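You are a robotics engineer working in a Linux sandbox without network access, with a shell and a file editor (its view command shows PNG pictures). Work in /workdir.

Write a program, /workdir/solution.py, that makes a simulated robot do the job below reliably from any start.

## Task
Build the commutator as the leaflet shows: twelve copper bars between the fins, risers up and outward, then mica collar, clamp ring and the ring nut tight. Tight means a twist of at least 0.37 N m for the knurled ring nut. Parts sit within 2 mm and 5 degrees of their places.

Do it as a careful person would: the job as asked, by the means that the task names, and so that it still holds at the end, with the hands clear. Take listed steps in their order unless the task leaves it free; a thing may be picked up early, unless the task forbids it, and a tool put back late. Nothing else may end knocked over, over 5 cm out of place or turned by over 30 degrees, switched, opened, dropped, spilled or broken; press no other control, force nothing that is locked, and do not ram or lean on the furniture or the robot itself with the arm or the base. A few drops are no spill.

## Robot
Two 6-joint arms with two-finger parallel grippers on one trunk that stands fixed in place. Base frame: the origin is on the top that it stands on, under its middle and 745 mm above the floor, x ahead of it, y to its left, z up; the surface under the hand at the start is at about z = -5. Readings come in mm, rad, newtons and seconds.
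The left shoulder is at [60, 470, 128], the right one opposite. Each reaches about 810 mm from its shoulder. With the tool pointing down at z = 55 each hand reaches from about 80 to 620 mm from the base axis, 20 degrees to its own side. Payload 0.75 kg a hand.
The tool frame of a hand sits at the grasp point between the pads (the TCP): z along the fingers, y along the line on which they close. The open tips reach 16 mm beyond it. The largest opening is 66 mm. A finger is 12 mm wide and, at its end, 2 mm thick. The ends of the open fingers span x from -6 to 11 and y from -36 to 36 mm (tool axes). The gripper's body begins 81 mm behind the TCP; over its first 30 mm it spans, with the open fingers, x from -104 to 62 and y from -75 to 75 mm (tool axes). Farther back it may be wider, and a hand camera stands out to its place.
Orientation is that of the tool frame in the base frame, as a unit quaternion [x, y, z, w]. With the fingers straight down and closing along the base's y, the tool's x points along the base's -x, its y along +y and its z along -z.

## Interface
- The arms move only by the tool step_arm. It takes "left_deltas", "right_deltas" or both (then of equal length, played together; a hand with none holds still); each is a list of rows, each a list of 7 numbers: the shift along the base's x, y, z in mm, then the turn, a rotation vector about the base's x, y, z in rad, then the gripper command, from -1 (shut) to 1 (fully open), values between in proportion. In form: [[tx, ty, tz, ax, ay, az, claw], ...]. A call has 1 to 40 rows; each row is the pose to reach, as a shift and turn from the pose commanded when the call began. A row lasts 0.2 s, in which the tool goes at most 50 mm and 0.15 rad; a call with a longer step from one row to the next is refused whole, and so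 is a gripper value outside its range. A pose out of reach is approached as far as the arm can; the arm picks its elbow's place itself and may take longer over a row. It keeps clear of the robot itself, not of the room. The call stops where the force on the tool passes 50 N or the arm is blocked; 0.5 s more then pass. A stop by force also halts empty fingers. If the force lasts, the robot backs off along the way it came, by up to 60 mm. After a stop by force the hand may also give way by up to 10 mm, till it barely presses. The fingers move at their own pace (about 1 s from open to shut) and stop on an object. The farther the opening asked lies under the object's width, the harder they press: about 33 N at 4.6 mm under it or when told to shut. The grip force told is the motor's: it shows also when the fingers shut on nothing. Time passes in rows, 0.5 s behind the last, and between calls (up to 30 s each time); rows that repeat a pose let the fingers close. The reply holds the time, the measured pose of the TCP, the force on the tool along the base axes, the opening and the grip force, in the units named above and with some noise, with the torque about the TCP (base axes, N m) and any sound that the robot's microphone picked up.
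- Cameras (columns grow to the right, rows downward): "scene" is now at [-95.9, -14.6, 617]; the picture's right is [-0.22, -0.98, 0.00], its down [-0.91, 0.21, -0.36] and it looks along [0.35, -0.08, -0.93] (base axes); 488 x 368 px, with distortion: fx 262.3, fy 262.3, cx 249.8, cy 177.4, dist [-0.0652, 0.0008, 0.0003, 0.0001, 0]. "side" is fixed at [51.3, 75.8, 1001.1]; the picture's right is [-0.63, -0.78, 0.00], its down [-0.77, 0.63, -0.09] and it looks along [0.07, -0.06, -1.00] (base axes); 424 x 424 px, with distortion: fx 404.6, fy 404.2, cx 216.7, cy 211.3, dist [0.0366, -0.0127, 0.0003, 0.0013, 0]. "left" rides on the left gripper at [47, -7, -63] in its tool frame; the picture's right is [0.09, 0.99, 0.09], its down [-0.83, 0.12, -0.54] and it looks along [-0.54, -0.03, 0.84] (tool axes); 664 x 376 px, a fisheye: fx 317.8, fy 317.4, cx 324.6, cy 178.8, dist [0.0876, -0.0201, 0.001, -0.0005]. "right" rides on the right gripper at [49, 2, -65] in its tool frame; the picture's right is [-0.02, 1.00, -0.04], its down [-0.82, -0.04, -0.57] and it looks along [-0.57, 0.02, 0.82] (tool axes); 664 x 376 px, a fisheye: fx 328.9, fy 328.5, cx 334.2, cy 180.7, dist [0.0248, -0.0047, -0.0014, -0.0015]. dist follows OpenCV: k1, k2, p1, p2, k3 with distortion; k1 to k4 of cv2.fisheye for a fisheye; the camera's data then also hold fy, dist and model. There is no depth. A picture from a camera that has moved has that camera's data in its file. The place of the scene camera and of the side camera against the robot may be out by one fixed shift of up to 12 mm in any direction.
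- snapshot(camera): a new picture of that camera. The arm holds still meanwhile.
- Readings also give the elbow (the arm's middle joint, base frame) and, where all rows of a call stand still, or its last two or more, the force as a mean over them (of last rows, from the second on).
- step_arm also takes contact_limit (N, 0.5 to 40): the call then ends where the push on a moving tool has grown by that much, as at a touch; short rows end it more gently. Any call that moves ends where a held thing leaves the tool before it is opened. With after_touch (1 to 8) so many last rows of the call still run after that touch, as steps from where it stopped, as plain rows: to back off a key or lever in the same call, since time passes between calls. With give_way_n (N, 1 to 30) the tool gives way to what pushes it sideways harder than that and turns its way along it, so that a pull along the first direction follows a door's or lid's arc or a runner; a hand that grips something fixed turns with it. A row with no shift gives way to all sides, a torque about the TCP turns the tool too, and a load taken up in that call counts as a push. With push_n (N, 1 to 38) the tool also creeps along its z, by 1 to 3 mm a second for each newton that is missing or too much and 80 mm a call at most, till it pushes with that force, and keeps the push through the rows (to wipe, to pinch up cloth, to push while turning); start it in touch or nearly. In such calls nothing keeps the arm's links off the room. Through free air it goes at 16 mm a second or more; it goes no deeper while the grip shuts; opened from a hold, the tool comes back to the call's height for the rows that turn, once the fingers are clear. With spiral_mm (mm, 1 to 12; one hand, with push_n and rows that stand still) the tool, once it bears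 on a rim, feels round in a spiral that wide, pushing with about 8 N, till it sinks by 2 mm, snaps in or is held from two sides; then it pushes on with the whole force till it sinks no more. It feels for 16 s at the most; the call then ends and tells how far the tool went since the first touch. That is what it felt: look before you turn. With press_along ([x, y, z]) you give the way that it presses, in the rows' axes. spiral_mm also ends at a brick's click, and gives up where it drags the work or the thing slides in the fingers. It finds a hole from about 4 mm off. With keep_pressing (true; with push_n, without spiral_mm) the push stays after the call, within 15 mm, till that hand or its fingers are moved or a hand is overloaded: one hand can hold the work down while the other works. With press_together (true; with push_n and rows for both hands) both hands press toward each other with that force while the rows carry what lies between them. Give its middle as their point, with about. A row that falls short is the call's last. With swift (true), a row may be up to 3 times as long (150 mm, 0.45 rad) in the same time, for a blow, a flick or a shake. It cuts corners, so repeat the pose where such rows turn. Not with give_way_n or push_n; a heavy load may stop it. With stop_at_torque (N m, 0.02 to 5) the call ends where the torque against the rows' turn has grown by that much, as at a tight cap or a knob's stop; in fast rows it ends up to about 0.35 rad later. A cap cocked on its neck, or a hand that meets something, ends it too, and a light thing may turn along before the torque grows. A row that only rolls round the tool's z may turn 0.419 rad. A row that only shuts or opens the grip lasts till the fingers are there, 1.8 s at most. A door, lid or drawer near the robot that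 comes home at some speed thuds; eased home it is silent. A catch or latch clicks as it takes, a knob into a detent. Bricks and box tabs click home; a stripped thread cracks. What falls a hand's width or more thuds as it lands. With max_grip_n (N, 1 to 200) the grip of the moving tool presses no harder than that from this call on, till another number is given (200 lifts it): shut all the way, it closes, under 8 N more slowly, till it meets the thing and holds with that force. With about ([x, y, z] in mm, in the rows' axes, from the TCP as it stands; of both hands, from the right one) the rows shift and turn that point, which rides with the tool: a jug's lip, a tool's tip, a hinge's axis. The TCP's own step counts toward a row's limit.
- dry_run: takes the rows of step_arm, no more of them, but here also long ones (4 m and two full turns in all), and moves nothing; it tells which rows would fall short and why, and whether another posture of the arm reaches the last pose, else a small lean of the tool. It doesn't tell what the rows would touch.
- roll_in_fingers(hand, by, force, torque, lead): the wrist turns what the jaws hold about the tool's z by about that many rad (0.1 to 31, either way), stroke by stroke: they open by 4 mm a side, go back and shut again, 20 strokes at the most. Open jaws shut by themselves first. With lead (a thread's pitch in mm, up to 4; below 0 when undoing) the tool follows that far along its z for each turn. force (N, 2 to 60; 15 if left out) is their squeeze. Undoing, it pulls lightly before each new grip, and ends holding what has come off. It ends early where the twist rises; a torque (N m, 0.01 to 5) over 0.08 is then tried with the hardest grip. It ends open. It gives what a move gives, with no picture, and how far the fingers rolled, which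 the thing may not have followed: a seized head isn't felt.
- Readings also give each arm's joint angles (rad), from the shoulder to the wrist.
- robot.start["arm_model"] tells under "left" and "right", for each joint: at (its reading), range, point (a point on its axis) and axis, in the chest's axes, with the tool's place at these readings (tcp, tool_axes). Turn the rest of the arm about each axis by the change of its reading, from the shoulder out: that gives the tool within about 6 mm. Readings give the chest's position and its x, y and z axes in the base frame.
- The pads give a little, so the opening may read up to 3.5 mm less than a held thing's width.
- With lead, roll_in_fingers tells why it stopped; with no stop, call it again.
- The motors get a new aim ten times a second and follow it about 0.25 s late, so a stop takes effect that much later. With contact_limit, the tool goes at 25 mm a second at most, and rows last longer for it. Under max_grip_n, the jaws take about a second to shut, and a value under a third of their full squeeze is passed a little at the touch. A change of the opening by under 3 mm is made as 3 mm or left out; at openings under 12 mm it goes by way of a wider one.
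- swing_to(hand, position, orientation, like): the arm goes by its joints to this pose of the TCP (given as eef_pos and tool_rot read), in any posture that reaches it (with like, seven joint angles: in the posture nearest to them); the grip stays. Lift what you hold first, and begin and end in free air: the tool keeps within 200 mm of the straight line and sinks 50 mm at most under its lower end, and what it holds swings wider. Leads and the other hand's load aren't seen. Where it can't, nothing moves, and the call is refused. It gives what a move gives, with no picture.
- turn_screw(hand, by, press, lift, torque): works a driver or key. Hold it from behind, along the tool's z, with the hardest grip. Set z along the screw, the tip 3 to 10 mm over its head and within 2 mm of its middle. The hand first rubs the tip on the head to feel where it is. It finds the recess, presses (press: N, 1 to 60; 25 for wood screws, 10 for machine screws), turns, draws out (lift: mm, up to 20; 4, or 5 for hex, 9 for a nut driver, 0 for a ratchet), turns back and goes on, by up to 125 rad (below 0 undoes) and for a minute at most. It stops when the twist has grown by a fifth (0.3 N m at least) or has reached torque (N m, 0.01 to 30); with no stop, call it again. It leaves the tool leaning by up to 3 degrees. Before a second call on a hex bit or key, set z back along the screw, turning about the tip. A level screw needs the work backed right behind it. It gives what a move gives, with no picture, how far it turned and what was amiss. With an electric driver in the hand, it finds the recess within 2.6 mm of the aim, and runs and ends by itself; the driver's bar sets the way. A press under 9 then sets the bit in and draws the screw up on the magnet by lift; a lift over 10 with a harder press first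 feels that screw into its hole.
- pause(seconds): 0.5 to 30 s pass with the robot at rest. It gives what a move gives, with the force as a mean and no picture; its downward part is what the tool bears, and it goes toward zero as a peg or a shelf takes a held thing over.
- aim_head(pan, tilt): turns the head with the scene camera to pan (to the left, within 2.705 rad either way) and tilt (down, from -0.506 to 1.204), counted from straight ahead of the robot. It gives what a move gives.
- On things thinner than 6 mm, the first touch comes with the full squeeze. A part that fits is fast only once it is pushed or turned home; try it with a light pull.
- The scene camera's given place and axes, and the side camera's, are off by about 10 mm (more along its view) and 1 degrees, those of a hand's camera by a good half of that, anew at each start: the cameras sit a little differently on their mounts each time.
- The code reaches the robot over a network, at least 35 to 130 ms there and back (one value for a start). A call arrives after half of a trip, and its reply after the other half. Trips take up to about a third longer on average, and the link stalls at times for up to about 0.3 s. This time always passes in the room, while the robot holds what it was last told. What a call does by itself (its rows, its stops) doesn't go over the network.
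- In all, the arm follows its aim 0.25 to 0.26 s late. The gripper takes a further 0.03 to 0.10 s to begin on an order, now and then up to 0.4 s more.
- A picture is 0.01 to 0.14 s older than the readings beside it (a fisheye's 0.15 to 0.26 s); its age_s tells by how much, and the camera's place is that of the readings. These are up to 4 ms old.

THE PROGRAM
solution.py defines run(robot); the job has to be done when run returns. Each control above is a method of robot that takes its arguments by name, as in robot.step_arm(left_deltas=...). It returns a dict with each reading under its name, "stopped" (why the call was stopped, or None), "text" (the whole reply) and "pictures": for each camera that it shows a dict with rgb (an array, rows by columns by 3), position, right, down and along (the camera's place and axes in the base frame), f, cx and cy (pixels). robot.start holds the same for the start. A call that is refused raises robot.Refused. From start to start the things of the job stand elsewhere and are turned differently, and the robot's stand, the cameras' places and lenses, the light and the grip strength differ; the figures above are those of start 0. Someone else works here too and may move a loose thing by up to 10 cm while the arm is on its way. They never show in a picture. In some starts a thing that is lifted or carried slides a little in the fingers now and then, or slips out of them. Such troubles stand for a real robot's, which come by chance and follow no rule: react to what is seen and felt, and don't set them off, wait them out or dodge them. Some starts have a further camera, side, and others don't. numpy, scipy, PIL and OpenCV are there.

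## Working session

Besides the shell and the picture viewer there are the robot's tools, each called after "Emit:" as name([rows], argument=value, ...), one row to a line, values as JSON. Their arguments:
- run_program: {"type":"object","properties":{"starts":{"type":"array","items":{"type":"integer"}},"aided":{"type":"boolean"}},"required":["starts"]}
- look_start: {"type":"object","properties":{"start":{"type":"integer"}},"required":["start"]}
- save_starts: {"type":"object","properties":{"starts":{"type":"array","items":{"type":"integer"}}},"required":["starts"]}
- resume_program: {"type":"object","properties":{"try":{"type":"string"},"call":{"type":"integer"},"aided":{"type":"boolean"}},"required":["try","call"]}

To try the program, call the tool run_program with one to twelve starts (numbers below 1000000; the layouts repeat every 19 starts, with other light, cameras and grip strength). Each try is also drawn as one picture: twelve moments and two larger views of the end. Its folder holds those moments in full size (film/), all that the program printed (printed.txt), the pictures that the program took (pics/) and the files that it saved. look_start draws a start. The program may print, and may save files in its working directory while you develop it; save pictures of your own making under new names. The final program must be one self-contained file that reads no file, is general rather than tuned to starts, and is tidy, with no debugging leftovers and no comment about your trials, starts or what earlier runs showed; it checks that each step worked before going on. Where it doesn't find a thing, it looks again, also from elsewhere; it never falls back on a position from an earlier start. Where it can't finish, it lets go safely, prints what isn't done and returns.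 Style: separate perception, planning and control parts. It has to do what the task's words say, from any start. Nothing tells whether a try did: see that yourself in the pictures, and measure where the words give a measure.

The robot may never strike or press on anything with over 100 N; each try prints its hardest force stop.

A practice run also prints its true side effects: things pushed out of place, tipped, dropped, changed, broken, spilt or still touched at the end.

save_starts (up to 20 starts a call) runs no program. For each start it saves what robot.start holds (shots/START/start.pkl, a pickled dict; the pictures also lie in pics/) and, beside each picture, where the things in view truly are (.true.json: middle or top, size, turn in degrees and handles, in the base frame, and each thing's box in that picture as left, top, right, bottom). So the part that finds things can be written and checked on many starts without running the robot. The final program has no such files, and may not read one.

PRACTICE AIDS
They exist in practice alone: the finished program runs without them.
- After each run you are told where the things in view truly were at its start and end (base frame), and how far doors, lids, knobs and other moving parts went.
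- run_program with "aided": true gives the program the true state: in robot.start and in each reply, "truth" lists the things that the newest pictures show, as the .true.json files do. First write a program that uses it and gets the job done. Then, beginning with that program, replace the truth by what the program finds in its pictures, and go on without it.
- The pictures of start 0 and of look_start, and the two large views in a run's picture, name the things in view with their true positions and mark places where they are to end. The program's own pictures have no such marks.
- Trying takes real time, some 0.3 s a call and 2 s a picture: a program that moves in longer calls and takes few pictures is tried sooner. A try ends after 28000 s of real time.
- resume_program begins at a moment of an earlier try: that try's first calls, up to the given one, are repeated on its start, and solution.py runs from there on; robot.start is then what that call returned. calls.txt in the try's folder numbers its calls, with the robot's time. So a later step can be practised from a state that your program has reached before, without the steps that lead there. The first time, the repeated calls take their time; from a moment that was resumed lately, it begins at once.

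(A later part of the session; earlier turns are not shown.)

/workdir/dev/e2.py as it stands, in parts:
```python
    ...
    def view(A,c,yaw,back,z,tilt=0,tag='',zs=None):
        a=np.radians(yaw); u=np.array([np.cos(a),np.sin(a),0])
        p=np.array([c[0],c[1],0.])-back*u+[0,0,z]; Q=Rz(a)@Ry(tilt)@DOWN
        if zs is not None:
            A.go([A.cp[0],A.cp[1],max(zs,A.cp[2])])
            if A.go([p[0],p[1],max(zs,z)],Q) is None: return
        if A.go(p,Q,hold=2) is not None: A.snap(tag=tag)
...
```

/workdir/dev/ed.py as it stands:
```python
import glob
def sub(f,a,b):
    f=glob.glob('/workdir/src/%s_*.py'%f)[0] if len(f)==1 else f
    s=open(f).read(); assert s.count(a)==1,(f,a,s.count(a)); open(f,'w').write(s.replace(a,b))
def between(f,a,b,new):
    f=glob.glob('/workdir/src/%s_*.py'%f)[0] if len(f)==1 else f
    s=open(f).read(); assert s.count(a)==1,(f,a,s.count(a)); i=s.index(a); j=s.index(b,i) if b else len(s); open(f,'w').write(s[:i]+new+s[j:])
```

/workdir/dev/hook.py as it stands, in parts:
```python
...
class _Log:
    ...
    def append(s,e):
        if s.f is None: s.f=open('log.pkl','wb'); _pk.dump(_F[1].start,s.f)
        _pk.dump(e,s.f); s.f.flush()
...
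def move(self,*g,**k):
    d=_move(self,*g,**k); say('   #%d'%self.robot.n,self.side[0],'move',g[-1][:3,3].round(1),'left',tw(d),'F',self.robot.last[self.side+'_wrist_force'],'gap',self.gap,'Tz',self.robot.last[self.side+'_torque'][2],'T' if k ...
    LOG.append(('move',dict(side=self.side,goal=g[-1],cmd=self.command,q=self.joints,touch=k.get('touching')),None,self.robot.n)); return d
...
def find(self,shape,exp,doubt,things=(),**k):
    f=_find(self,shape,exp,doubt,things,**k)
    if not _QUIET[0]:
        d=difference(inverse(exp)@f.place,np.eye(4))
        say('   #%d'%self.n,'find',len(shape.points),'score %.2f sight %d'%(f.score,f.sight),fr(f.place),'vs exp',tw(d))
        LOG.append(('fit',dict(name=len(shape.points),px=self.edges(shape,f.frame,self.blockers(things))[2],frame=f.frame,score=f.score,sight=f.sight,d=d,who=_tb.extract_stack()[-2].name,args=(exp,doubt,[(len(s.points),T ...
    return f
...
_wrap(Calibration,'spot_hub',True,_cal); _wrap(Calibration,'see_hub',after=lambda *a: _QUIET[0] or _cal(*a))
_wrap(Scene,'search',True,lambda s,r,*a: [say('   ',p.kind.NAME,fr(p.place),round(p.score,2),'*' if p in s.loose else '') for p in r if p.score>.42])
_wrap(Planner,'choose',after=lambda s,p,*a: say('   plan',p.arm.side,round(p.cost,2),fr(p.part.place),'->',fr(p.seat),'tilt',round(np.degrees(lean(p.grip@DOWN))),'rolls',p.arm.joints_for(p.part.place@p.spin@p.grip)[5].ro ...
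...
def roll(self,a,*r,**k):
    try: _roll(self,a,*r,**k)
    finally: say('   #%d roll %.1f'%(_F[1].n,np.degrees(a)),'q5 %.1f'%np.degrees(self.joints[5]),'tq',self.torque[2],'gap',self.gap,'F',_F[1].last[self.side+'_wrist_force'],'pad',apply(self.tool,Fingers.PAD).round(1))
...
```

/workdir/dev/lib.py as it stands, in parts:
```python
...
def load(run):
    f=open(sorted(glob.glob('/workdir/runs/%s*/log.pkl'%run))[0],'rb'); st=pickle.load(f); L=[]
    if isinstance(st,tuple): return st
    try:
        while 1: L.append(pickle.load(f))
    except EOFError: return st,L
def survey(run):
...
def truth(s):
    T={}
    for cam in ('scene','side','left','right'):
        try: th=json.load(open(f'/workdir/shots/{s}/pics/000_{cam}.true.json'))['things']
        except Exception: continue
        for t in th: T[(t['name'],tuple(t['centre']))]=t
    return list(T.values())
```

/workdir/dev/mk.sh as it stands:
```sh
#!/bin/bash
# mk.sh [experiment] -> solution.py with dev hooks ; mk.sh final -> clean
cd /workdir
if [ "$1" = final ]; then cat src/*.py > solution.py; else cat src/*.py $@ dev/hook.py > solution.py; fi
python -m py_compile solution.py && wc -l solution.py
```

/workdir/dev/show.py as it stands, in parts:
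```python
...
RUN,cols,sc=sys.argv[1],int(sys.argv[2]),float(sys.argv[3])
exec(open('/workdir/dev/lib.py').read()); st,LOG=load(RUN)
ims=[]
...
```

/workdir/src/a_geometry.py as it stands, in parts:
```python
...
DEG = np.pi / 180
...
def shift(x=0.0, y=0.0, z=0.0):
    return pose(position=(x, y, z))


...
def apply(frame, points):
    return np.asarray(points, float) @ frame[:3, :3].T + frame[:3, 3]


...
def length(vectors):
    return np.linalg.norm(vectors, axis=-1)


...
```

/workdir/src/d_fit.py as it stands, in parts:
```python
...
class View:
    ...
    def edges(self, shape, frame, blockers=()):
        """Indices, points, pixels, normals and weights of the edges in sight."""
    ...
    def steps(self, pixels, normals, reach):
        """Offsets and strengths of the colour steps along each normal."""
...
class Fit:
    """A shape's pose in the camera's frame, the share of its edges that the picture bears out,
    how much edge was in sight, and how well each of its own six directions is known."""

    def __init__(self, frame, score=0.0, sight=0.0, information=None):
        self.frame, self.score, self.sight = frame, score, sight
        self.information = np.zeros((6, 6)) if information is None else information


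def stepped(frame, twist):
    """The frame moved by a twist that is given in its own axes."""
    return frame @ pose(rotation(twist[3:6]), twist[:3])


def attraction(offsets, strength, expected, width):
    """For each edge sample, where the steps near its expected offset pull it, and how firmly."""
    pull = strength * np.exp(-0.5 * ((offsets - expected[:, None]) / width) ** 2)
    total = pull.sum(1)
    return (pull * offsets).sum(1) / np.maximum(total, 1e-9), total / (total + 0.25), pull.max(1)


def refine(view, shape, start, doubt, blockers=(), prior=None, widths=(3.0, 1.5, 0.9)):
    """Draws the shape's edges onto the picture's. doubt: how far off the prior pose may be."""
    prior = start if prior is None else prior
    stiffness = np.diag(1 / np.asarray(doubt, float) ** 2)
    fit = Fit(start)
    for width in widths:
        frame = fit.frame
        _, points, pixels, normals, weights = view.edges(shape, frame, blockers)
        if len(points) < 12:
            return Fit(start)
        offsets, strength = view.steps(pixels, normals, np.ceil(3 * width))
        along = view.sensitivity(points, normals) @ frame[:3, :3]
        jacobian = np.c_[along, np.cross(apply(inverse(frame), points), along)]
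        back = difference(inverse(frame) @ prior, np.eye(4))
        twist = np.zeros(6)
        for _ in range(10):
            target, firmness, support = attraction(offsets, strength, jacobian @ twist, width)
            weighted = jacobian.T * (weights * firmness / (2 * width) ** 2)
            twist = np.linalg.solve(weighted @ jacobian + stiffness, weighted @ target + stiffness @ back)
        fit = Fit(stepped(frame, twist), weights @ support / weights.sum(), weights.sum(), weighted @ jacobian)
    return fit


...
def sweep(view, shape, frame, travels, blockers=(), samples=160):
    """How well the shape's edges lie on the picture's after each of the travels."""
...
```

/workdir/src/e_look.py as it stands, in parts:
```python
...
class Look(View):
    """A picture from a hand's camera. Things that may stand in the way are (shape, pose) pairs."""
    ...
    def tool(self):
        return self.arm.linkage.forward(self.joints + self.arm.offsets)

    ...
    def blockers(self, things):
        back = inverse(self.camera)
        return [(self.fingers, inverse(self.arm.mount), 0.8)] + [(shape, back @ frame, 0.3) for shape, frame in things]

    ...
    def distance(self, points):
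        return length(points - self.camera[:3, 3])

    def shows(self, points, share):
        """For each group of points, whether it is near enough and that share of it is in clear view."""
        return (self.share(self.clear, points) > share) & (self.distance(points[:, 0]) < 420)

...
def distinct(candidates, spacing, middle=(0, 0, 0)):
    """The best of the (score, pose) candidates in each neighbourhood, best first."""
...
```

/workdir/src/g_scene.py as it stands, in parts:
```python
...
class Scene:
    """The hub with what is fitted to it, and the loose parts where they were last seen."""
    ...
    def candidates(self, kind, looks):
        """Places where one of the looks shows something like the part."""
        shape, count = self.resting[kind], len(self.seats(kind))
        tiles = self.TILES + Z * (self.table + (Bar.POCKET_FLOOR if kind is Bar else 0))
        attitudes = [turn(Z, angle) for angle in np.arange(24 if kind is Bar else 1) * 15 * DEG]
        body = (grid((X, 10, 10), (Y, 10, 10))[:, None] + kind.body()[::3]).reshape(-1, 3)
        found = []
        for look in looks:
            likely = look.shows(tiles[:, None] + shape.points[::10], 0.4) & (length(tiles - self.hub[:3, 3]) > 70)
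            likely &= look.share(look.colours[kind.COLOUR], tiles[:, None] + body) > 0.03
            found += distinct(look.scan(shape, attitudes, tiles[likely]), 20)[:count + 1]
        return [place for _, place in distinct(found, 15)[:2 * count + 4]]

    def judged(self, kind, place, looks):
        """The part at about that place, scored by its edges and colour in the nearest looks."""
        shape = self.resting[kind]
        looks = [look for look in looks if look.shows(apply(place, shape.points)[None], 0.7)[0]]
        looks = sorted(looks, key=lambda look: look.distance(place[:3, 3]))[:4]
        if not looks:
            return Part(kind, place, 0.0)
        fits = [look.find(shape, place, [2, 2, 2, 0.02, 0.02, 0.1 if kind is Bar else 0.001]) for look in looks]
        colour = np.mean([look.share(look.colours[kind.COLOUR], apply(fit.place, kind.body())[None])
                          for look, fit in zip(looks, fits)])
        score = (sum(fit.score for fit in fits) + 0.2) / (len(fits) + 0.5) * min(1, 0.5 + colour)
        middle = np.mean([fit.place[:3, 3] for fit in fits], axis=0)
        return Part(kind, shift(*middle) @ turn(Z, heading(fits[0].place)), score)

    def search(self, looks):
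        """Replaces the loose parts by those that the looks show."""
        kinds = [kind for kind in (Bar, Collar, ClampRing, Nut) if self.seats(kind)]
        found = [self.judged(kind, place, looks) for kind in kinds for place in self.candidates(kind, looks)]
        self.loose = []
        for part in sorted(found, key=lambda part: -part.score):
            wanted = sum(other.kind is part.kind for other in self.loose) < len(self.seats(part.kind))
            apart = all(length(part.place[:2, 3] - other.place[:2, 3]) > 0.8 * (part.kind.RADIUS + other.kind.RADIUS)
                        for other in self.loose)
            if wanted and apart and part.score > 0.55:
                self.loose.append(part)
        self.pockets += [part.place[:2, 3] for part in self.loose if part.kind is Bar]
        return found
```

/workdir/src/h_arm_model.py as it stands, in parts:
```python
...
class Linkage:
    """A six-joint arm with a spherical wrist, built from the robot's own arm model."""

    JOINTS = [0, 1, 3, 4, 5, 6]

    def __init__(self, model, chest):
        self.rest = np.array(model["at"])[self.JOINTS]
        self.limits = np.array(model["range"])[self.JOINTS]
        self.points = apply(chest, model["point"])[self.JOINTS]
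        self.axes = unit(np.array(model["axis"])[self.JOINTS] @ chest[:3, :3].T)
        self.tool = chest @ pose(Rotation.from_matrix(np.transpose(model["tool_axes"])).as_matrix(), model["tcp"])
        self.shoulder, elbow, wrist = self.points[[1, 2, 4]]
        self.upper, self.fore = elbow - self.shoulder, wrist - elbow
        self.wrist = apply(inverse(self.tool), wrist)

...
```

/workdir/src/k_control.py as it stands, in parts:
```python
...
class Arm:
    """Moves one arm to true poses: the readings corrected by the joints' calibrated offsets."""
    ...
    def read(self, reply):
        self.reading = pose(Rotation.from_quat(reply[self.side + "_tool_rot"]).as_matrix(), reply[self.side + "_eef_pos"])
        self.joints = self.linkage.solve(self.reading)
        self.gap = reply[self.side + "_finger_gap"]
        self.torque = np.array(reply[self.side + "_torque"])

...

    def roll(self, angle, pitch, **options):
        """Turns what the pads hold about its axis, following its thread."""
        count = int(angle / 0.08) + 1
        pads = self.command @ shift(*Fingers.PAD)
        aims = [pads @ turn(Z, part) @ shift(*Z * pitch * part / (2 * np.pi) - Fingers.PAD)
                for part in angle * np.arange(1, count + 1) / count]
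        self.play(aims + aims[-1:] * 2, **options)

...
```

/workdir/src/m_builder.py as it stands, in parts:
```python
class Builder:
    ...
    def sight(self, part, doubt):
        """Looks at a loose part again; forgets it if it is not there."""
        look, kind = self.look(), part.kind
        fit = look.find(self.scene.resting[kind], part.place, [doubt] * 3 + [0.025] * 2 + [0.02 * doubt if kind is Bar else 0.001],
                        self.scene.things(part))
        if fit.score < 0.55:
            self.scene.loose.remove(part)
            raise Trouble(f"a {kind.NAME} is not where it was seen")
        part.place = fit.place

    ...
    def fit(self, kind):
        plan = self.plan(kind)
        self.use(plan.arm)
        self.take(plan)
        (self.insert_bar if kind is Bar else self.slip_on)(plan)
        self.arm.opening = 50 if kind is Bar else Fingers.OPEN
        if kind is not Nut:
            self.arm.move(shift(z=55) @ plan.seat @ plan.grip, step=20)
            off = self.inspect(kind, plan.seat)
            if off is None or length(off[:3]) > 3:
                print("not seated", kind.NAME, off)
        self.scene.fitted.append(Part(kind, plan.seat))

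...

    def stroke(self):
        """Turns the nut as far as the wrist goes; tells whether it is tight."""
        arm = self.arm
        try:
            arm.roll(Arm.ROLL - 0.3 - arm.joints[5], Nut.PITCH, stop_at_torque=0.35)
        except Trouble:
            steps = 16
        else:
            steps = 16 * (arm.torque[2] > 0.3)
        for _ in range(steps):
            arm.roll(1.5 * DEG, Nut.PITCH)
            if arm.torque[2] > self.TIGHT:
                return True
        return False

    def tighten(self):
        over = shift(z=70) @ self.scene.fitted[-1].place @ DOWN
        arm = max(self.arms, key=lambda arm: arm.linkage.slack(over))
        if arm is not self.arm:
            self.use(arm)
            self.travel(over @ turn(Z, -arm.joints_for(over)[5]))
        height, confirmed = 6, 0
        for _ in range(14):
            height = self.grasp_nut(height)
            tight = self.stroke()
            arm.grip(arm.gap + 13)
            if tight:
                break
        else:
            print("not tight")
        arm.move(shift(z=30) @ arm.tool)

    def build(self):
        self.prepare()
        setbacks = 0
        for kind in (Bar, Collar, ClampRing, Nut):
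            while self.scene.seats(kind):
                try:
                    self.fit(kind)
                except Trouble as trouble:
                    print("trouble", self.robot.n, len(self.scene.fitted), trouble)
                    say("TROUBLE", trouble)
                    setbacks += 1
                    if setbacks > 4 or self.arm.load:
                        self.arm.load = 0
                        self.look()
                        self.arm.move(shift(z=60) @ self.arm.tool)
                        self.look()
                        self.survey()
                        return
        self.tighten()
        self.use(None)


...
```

View /workdir/tmp/a.png

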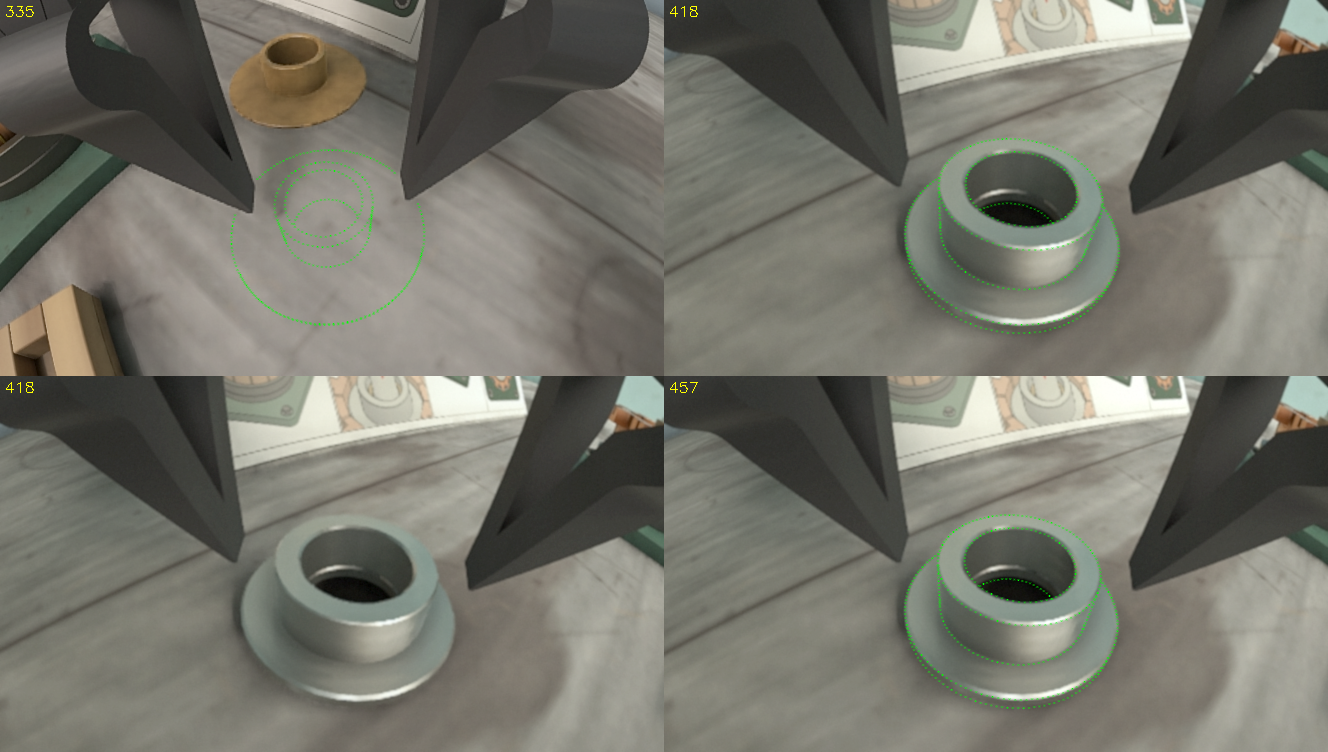

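```bash
cd /workdir && cat >> dev/lib.py <<'E'
def replay(run):
    """start, arms (final calibration), scene, {n: look factory}, log"""
    st,LOG=load(run)
    class Rb: start=st
    arms={s:Arm(Rb,s) for s in('left','right')}
    c=[kw for k,kw,r,n in LOG if k=='cal'][-1]
    for s,a in arms.items(): a.offsets,a.mount=c['arms'][s]
    pics={n:r['pictures'] for k,kw,r,n in LOG if k=='snapshot'}; views={n:kw for k,kw,r,n in LOG if k=='view'}
    def look(n):
        kw=views[n]; a=arms[kw['side']]; a.joints=kw['joints']; a.gap=kw['gap']; v=Look(pics[n][a.side],a); v.raw=pics[n][a.side]['rgb']; v.n=n; return v
    return Scene(c['hub'],c['scale']),views,look,LOG
NM={Collar:'mica',ClampRing:'steel',Nut:'knur',Bar:'copper'}
E
cat > tmp/t4.py <<'E'
exec(open('/workdir/dev/lib.py').read())
import sys,collections
def measures(v,sh,f,things=()):
    bl=v.blockers(things)
    B=sweep(v,sh,f.frame,np.zeros((1,3)),bl,400)[0]
    _,pts,px,nr,w=v.edges(sh,f.frame,bl)
    if len(px)<12: return 0,0,0
    off,stg=v.steps(px,nr,9)
    ch=np.mean([w@attraction(off,stg,np.full(len(px),d),0.9)[2]/w.sum() for d in(-7,-5.5,-4,-2.5,2.5,4,5.5,7)])
    return f.score,B,f.score-ch
R=collections.defaultdict(list)
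for RUN in sys.argv[1:]:
    sc,views,look,LOG=replay(RUN); s=int(RUN.split('start')[1]); TR=truth(s%19)+truth(s%19+19)
    shapes={len(x.points):x for x in list(sc.shapes.values())+[sc.resting[Bar]]}
    for k,kw,r,n in LOG:
        if k=='fit' and kw['who']!='see_hub':
            v=look(n); f=Fit(kw['frame'],kw['score'])
            R[kw['who'],kw['name']].append(measures(v,shapes[kw['name']],f,[(shapes[m],T) for m,T in kw['args'][2]])+(s,n))
    V=[look(n) for n in list(views)[:16]]
    for kind in NM:
        sh=sc.resting[kind]
        for T in sc.candidates(kind,V):
            d=min(length(t['centre'][:2]-T[:2,3]) for t in TR if t['name'].startswith(NM[kind]))
            ls=sorted([l for l in V if l.shows(apply(T,sh.points)[None],.7)[0]],key=lambda l:l.distance(T[:3,3]))[:4]
            if not ls or 10<d<25: continue
            m=[measures(l,sh,l.find(sh,T,[2,2,2,.02,.02,.1 if kind is Bar else .001])) for l in ls]
            R['survey '+NM[kind],bool(d<10)].append(tuple(np.mean(m,0))+(s,len(ls)))
for k in sorted(R):
    a=np.array(R[k]); print(k,len(a),*[np.percentile(a[:,i],[0,5,50,95,100]).round(2) for i in range(3)],a[a[:,1].argmin() if k[1] else a[:,1].argmax(),3:])
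E
time python tmp/t4.py 015_start2 015_start3 015_start13 015_start14 011_start31 011_start6 014_start1
```

```text
('grasp_nut', 288) 24 [0.63 0.65 0.72 0.75 0.75] [0.28 0.3  0.34 0.38 0.38] [0.41 0.44 0.52 0.57 0.59] [  6. 433.]
('inspect', 494) 84 [0.7  0.74 0.81 0.84 0.9 ] [0.3  0.32 0.37 0.41 0.45] [0.53 0.55 0.62 0.68 0.71] [ 13. 227.]
('inspect', 532) 7 [0.68 0.69 0.76 0.79 0.79] [0.29 0.29 0.33 0.36 0.36] [0.43 0.44 0.48 0.49 0.5 ] [ 13. 331.]
('inspect', 632) 5 [0.68 0.68 0.72 0.74 0.74] [0.37 0.37 0.39 0.4  0.4 ] [0.44 0.44 0.5  0.56 0.57] [  6. 354.]
('inspect', 2007) 96 [0.62 0.63 0.69 0.75 0.82] [0.26 0.28 0.32 0.36 0.38] [0.39 0.42 0.47 0.54 0.59] [ 13. 286.]
('line_up', 288) 5 [0.61 0.61 0.66 0.69 0.69] [0.27 0.27 0.29 0.3  0.3 ] [0.41 0.42 0.47 0.48 0.48] [  3. 351.]
('line_up', 494) 85 [0.65 0.69 0.75 0.81 0.84] [0.25 0.29 0.33 0.37 0.4 ] [0.5  0.52 0.59 0.66 0.69] [  1. 175.]
('line_up', 532) 7 [0.65 0.65 0.73 0.76 0.76] [0.29 0.29 0.32 0.35 0.36] [0.42 0.43 0.49 0.54 0.54] [  3. 309.]
('line_up', 632) 5 [0.65 0.66 0.68 0.76 0.77] [0.31 0.32 0.33 0.35 0.35] [0.44 0.44 0.46 0.52 0.52] [  3. 328.]
('line_up', 2007) 102 [0.61 0.63 0.69 0.77 0.82] [0.26 0.27 0.32 0.36 0.37] [0.37 0.41 0.46 0.59 0.62] [31. 95.]
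('sight', 288) 10 [0.58 0.58 0.65 0.7  0.71] [0.27 0.27 0.3  0.33 0.33] [0.41 0.42 0.5  0.54 0.54] [  3. 343.]
('sight', 386) 169 [0.46 0.67 0.74 0.8  0.84] [0.14 0.28 0.33 0.41 0.44] [0.16 0.52 0.59 0.67 0.72] [ 31. 298.]
('sight', 532) 16 [0.04 0.51 0.75 0.82 0.84] [0.01 0.25 0.38 0.41 0.41] [0.02 0.37 0.6  0.66 0.68] [ 14. 335.]
('sight', 632) 20 [0.5  0.5  0.62 0.78 0.78] [0.24 0.26 0.33 0.4  0.44] [0.38 0.38 0.48 0.57 0.64] [  3. 322.]
('survey copper', False) 80 [0.15 0.19 0.33 0.47 0.53] [0.01 0.03 0.08 0.15 0.17] [0.02 0.04 0.1  0.15 0.17] [1. 1.]
('survey copper', True) 84 [0.4  0.67 0.74 0.79 0.82] [0.12 0.21 0.26 0.3  0.33] [0.16 0.44 0.49 0.53 0.54] [31.  4.]
('survey knur', False) 35 [0.07 0.15 0.33 0.49 0.56] [0.   0.03 0.12 0.22 0.27] [0.   0.03 0.1  0.17 0.21] [31.  1.]
('survey knur', True) 7 [0.64 0.64 0.68 0.75 0.75] [0.33 0.33 0.37 0.4  0.4 ] [0.49 0.49 0.53 0.57 0.57] [2. 1.]
('survey mica', False) 35 [0.2  0.2  0.31 0.49 0.55] [0.03 0.03 0.08 0.15 0.19] [0.03 0.04 0.08 0.12 0.2 ] [31.  1.]
('survey mica', True) 7 [0.72 0.72 0.75 0.78 0.79] [0.34 0.34 0.37 0.38 0.38] [0.52 0.53 0.56 0.58 0.59] [3. 4.]
('survey steel', False) 34 [0.14 0.18 0.31 0.5  0.54] [0.02 0.03 0.09 0.21 0.23] [0.02 0.03 0.08 0.29 0.31] [1. 4.]
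('survey steel', True) 7 [0.66 0.67 0.71 0.76 0.76] [0.28 0.29 0.3  0.34 0.34] [0.44 0.45 0.49 0.51 0.52] [13.  4.]
real	2m42.449s
user	2m35.343s
sys	0m1.919s
```

```bash
cd /workdir && cat > dev/stats.py <<'E'
exec(open('/workdir/dev/lib.py').read())
import sys,collections
np.set_printoptions(precision=1)
for RUN in sys.argv[1:]:
    st,LOG=load(RUN); R=collections.defaultdict(list)
    for k,kw,r,n in LOG:
        if k=='fit': R[kw['who'],kw['name']].append(np.r_[kw['d'][:3],np.degrees(kw['d'][3:])])
    print(RUN,[kw for k,kw,r,n in LOG if k=='cal'][-1]['scale'].round(3))
    for k in (('inspect',494),('line_up',494),('line_up',2007)):
        a=np.array(R[k]); print('   ',k,a.mean(0),a.std(0),np.abs(a).max(0))
    print('   ',*[(k[1],R[k][0]) for k in R if k[0]=='inspect' and k[1] in(532,632)])
E
python dev/stats.py 015_start2 015_start3 015_start13 015_start14 011_start31 011_start6 014_start1; sed -n '/#205 /,/#228 /p' runs/015_start13/say.txt | cut -c1-150 | tail -28;  python dev/show.py 015_start13 2 1 227 227p
```

```text
015_start2 1.027
    ('inspect', 494) [-0.1 -0.3  1.  -0.2 -0.3 -0.1] [0.3 0.5 0.6 0.5 0.2 0.4] [0.6 1.2 2.  1.2 0.6 1. ]
    ('line_up', 494) [-0.  -0.1 -0.4  0.1 -0.1  0.4] [0.6 0.5 1.4 0.6 0.4 0.5] [1.4 0.8 3.7 1.  1.  1. ]
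    ('line_up', 2007) [-0.2 -0.1 -0.2 -0.   0.  -0. ] [0.4 0.2 0.3 0.2 0.1 0.1] [1.1 0.5 0.6 0.3 0.3 0.2]
    (532, array([ 1.3, -0.7,  0.8,  0.5, -0.4, -0. ])) (632, array([ 1. ,  0.3, -0.1,  1.4,  0. ,  0. ]))
015_start3 1.035
    ('inspect', 494) [ 0.  -0.1  1.7 -0.2 -0.4  0. ] [0.2 0.3 0.7 0.6 0.3 0.4] [0.5 0.6 3.  1.3 0.9 0.9]
    ('line_up', 494) [-0.3  0.1  0.   0.2  0.4  0.3] [0.4 0.5 0.8 0.5 0.4 0.6] [0.9 1.  1.6 1.  1.  1.3]
    ('line_up', 2007) [-0.  -0.1 -0.1 -0.   0.1 -0. ] [0.3 0.4 0.3 0.1 0.1 0.1] [0.8 0.8 0.7 0.4 0.3 0.5]
    (532, array([ 1. ,  0.2, -0.2, -0.2, -1.6, -0. ])) (632, array([ 1.5, -0.5, -0.6,  0.8, -1.8,  0. ]))
015_start13 0.984
    ('inspect', 494) [ 0.1 -0.1  1.5  0.  -0.4  0.1] [0.2 0.4 0.9 0.6 0.2 0.4] [0.4 0.8 3.  1.  0.8 0.7]
    ('line_up', 494) [-0.2  0.2 -0.8  0.2  0.7  0.2] [0.3 0.7 0.8 0.5 0.8 0.5] [0.7 1.2 2.  0.9 2.2 1. ]
    ('line_up', 2007) [-0.2  0.1 -0.3  0.1  0.   0.1] [0.2 0.3 0.4 0.1 0.2 0.1] [0.5 0.8 0.8 0.3 0.3 0.3]
    (532, array([ 1.5, -0.1,  0.5, -0.7,  0.8, -0. ])) (632, array([ 1.6,  0.8,  1.2,  0.7, -1. , -0. ]))
015_start14 0.999
    ('inspect', 494) [-0.1  0.1  1.4  0.  -0.3  0. ] [0.2 0.5 0.7 0.7 0.3 0.5] [0.4 1.1 2.6 1.3 0.6 0.8]
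    ('line_up', 494) [ 0.1  0.4 -0.3  0.3  0.1 -0.2] [0.4 0.4 0.9 0.5 0.4 0.7] [0.7 0.9 2.3 1.  1.1 1.6]
    ('line_up', 2007) [-0.1  0.1 -0.  -0.   0.2 -0. ] [0.3 0.3 0.3 0.1 0.2 0.1] [0.5 0.6 0.5 0.3 0.5 0.2]
    (532, array([ 1. ,  0.1, -0.2,  0.4, -1.3, -0. ]))
011_start31 0.998
    ('inspect', 494) [-0.1 -0.3  1.3 -0.2 -0.2  0.2] [0.3 0.5 0.4 0.7 0.3 0.3] [0.7 1.2 2.  1.1 0.6 0.6]
    ('line_up', 494) [-0.   0.5 -0.4  0.6 -0.1  0.5] [0.5 0.6 0.8 0.5 0.5 0.4] [1.  1.9 1.9 1.5 1.1 1.1]
    ('line_up', 2007) [-0.   0.  -0.3 -0.1 -0.2  0. ] [0.4 0.4 0.2 0.3 0.1 0.1] [0.7 0.8 0.8 0.8 0.3 0.3]
    (532, array([ 1.3, -0.5,  0.1,  0.9, -1. ,  0. ])) (632, array([-0.4, -0.2, -0.4,  1.9, -0.7, -0. ]))
011_start6 1.037
    ('inspect', 494) [-0.1 -0.1  1.1 -0.  -0.1  0.1] [0.4 0.2 0.3 0.3 0.4 0.4] [1.1 0.8 1.6 0.6 0.8 1. ]
    ('line_up', 494) [-0.3  0.3 -0.4  0.2  0.5  0. ] [0.4 0.6 0.5 0.2 0.5 0.4] [0.9 1.2 1.6 0.6 1.1 0.8]
    ('line_up', 2007) [-0.2 -0.3 -0.2 -0.   0.   0.1] [0.3 0.3 0.3 0.1 0.1 0.1] [0.6 0.8 0.9 0.3 0.3 0.3]
    (532, array([ 0.6, -0.6,  1.4, -0.2, -0.6,  0. ])) (632, array([ 1.7, -0.1, -0.3,  0.2,  0.5,  0. ]))
014_start1 1.019
    ('inspect', 494) [-0.1 -0.   1.6 -0.1 -0.3  0.2] [0.3 0.4 0.4 0.6 0.2 0.4] [0.6 0.9 2.3 0.9 0.6 0.9]
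    ('line_up', 494) [-0.4 -0.2 -0.4 -0.1  0.2 -0.2] [0.3 0.6 1.2 0.6 0.4 0.7] [0.8 1.  4.  1.3 0.7 1.1]
    ('line_up', 2007) [-0.2 -0.2 -0.2 -0.   0.  -0. ] [0.2 0.3 0.5 0.1 0.1 0.1] [0.5 0.7 0.8 0.2 0.2 0.2]
    (532, array([ 1.4, -0.4,  0.7,  0. ,  0.8,  0. ]))
   #397 find 288 score 0.71 sight 123 [ 217.3   -5.4   75.    -0.2   -0.7 -140.9] vs exp [ 0.5 -0.2 -1.  -0.4  0.6  0. ]
   #398 r move [215.   -7.3  96.3] left [-0.8  0.8 -1.  -0.3  0.1 -0. ] F [1.0, 0.8, 3.4] gap 55.9 Tz -0.09 
   #399 r move [215.   -7.3  96.3] left [ 0.5  0.6 -0.3  0.  -0.1  0. ] F [-2.5, -10.6, -1.3] gap 55.9 Tz 0.11 
   #400 grip [0] gap 43.3 pad [216.8  -6.2  85.4]
   #404 roll 280.5 q5 131.1 tq 0.15 gap 43.3 F [6.2, 11.0, 4.4] pad [218.2  -6.7  84. ]
   #405 grip [56.] gap 56.3 pad [219.1  -5.6  83.7]
#405 GRASP_NUT 
   #408 r move [215.5  -7.1 112.3] left [-1.3 -0.4  0.2  0.2 -0.1  0.3] F [3.7, 11.6, 1.3] gap 56.3 Tz -0.06 
   #409 find 288 score 0.73 sight 125 [ 217.2   -5.4   73.8   -0.6   -0.5 -140.9] vs exp [ 0.6 -0.3 -1.2 -0.   0.8  0. ]
   #410 r move [214.9  -7.3  95.1] left [ 0.5  0.1  0.5  0.  -0.1 -0.2] F [0.0, -1.6, 2.7] gap 56.3 Tz -0.06 
   #411 grip [0] gap 42.2 pad [216.7  -6.   83.4]
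   #415 roll 280.7 q5 131.1 tq 0.11 gap 42.0 F [4.1, 9.0, 2.0] pad [218.3  -6.4  81.7]
   #416 grip [55.] gap 55.0 pad [218.9  -5.6  81.9]
#416 GRASP_NUT 
   #419 r move [215.5  -7.1 111.1] left [-1.  -0.1  2.3  0.4  0.1  0.1] F [5.4, 12.1, 0.8] gap 58.2 Tz -0.13 
   #420 find 288 score 0.70 sight 124 [ 217.3   -5.5   73.1   -0.3   -0.8 -140.9] vs exp [ 0.6 -0.2 -0.8 -0.4  0.8  0. ]
   #421 r move [215.   -7.4  94.4] left [ 1.   0.4  0.6  0.   0.2 -0.1] F [1.2, 1.7, 2.6] gap 58.2 Tz -0.02 
   #422 r move [215.   -7.4  94.4] left [ 1.   1.1  1.7  0.3  0.2 -0.1] F [-3.6, -8.8, -1.4] gap 58.2 Tz -0.06 
   #423 r move [215.   -7.4  94.4] left [ 0.7 -0.1  0.2  0.2  0.1 -0.1] F [-3.3, -10.3, -2.8] gap 58.2 Tz -0.14 
   #424 grip [0] gap 43.0 pad [217.4  -5.7  84. ]
   #428 step_arm ['stopped in row 16 (right hand): the torque grew by the amount asked; the commanded pose is now the measured one']
   #428 roll 280.7 q5 112.3 tq -0.89 gap 43.0 F [-1.6, -0.8, -0.2] pad [218.1  -5.6  82.5]
   #429 roll 1.5 q5 112.1 tq -0.04 gap 43.0 F [0.1, 0.1, 0.6] pad [218.1  -5.7  82.5]
   #430 roll 1.5 q5 112.1 tq 0.66 gap 43.0 F [3.5, 7.3, 3.4] pad [218.1  -5.6  82.5]
   #431 roll 1.5 q5 113.1 tq 1.03 gap 43.0 F [4.6, 8.2, 4.6] pad [218.1  -5.6  82.5]
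   #432 grip [56.] gap 56.1 pad [218.4  -5.   82.1]
   #433 r move [220.6  -7.  123.1] left [ 0.3  0.7  1.4  0.2 -0.3 -1.2] F [-1.3, 0.2, -5.0] gap 56.1 Tz -0.12 
   #436 r move [ 250. -390.  200.] left [ 2.3 -1.   0.9 -0.2  0.2 -0.5] F [1.6, 2.7, -1.1] gap 56.1 Tz -0.13 
```

View /workdir/tmp/a.png

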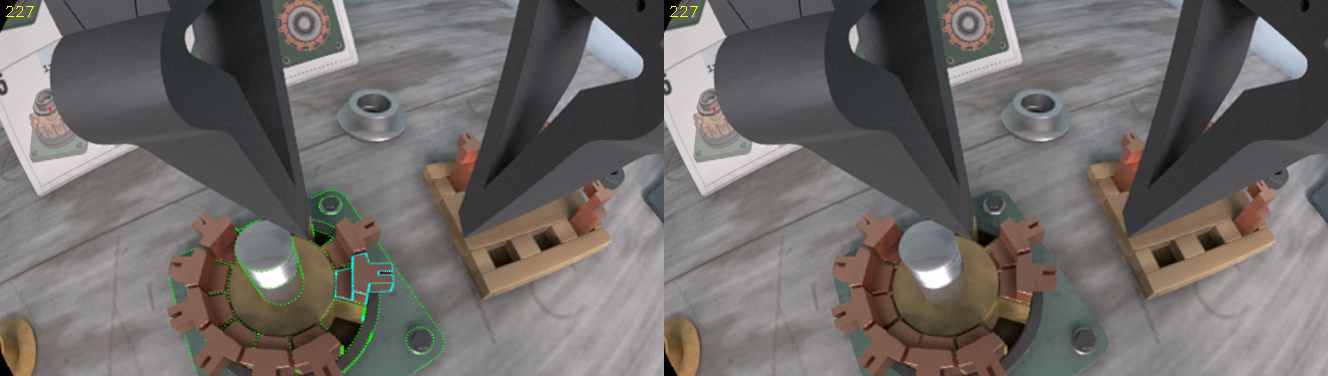

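```bash
cd /workdir && python - <<'E'
exec(open('/workdir/dev/ed.py').read())
sub('d','''    """A shape's pose in the camera's frame, the share of its edges that the picture bears out,
    how much edge was in sight, and how well each of its own six directions is known."""
''','''    """A shape's pose in the camera's frame, the share of its edges that the picture bears out beyond
    chance, how much edge was in sight, and how well each of its own six directions is known."""

    SOUND = 0.3
''')
sub('d','''        offsets, strength = view.steps(pixels, normals, np.ceil(3 * width))
''','''        offsets, strength = view.steps(pixels, normals, 9)
''')
sub('d','''        fit = Fit(stepped(frame, twist), weights @ support / weights.sum(), weights.sum(), weighted @ jacobian)
''','''        support -= np.mean([attraction(offsets, strength, jacobian @ twist + aside, width)[2]
                            for aside in (-6.5, -4.5, -2.8, 2.8, 4.5, 6.5)], axis=0)
        fit = Fit(stepped(frame, twist), weights @ support / weights.sum(), weights.sum(), weighted @ jacobian)
''')
for f in 'fm':
    p=glob.glob('/workdir/src/%s_*.py'%f)[0]; s=open(p).read()
    s=s.replace('score > 0.55','score > Fit.SOUND').replace('score < 0.55','score < Fit.SOUND').replace('score > 0.5','score > Fit.SOUND'); open(p,'w').write(s)
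sub('g','part.score > 0.55','part.score > Fit.SOUND')
sub('g','(sum(fit.score for fit in fits) + 0.2) / (len(fits) + 0.5)','sum(fit.score for fit in fits) / (len(fits) + 0.2)')
sub('g','[:count + 1]','[:count + 2]')
sub('g','distinct(found, 15)[:2 * count + 4]','distinct(found, 15, 20 * X)[:3 * count + 3]')
sub('h','''        self.shoulder, elbow''','''        if self.axes[5] @ self.tool[:3, 2] < 0:
            self.axes[5], self.rest[5], self.limits[5] = -self.axes[5], -self.rest[5], -self.limits[5, ::-1]
        self.shoulder, elbow''')
sub('h','''built from the robot's own arm model."""''','''built from the robot's own arm model.

    The last joint is counted about the tool's z for both arms.
    """''')
sub('k','def roll(self, angle, pitch, **options):','def roll(self, angle, pitch, step=0.04, **options):')
sub('k','int(angle / 0.08)','int(abs(angle) / step)')
sub('m','def stroke(self):','def stroke(self, step):')
sub('m','Nut.PITCH, stop_at_torque','Nut.PITCH, step, stop_at_torque')
sub('m','self.stroke()','self.stroke(0.1 if height > 3 else 0.05)')
sub('m','arm.roll(1.5 * DEG','arm.roll(DEG')
sub('m','length(off[:3]) > 3:','length(off[:3]) > 4.5:')
between('m','                    if setbacks > 4 or','        self.tighten()','''                    if self.arm.load and self.arm.gap < 5:
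                        self.arm.load = 0
                        self.arm.opening = 66
                        self.arm.move(shift(z=60) @ self.arm.tool)
                        self.look()
                        self.scene.search(self.survey())
                    if setbacks > 3 or self.arm.load:
                        return
''')
sub('m','if self.arm.load and self.arm.gap < 5:','if "left the tool" in str(trouble):')
sub('/workdir/dev/hook.py','p.score>.42','p.score>.2')
E
dev/mk.sh
```

```text
1516 solution.py
```

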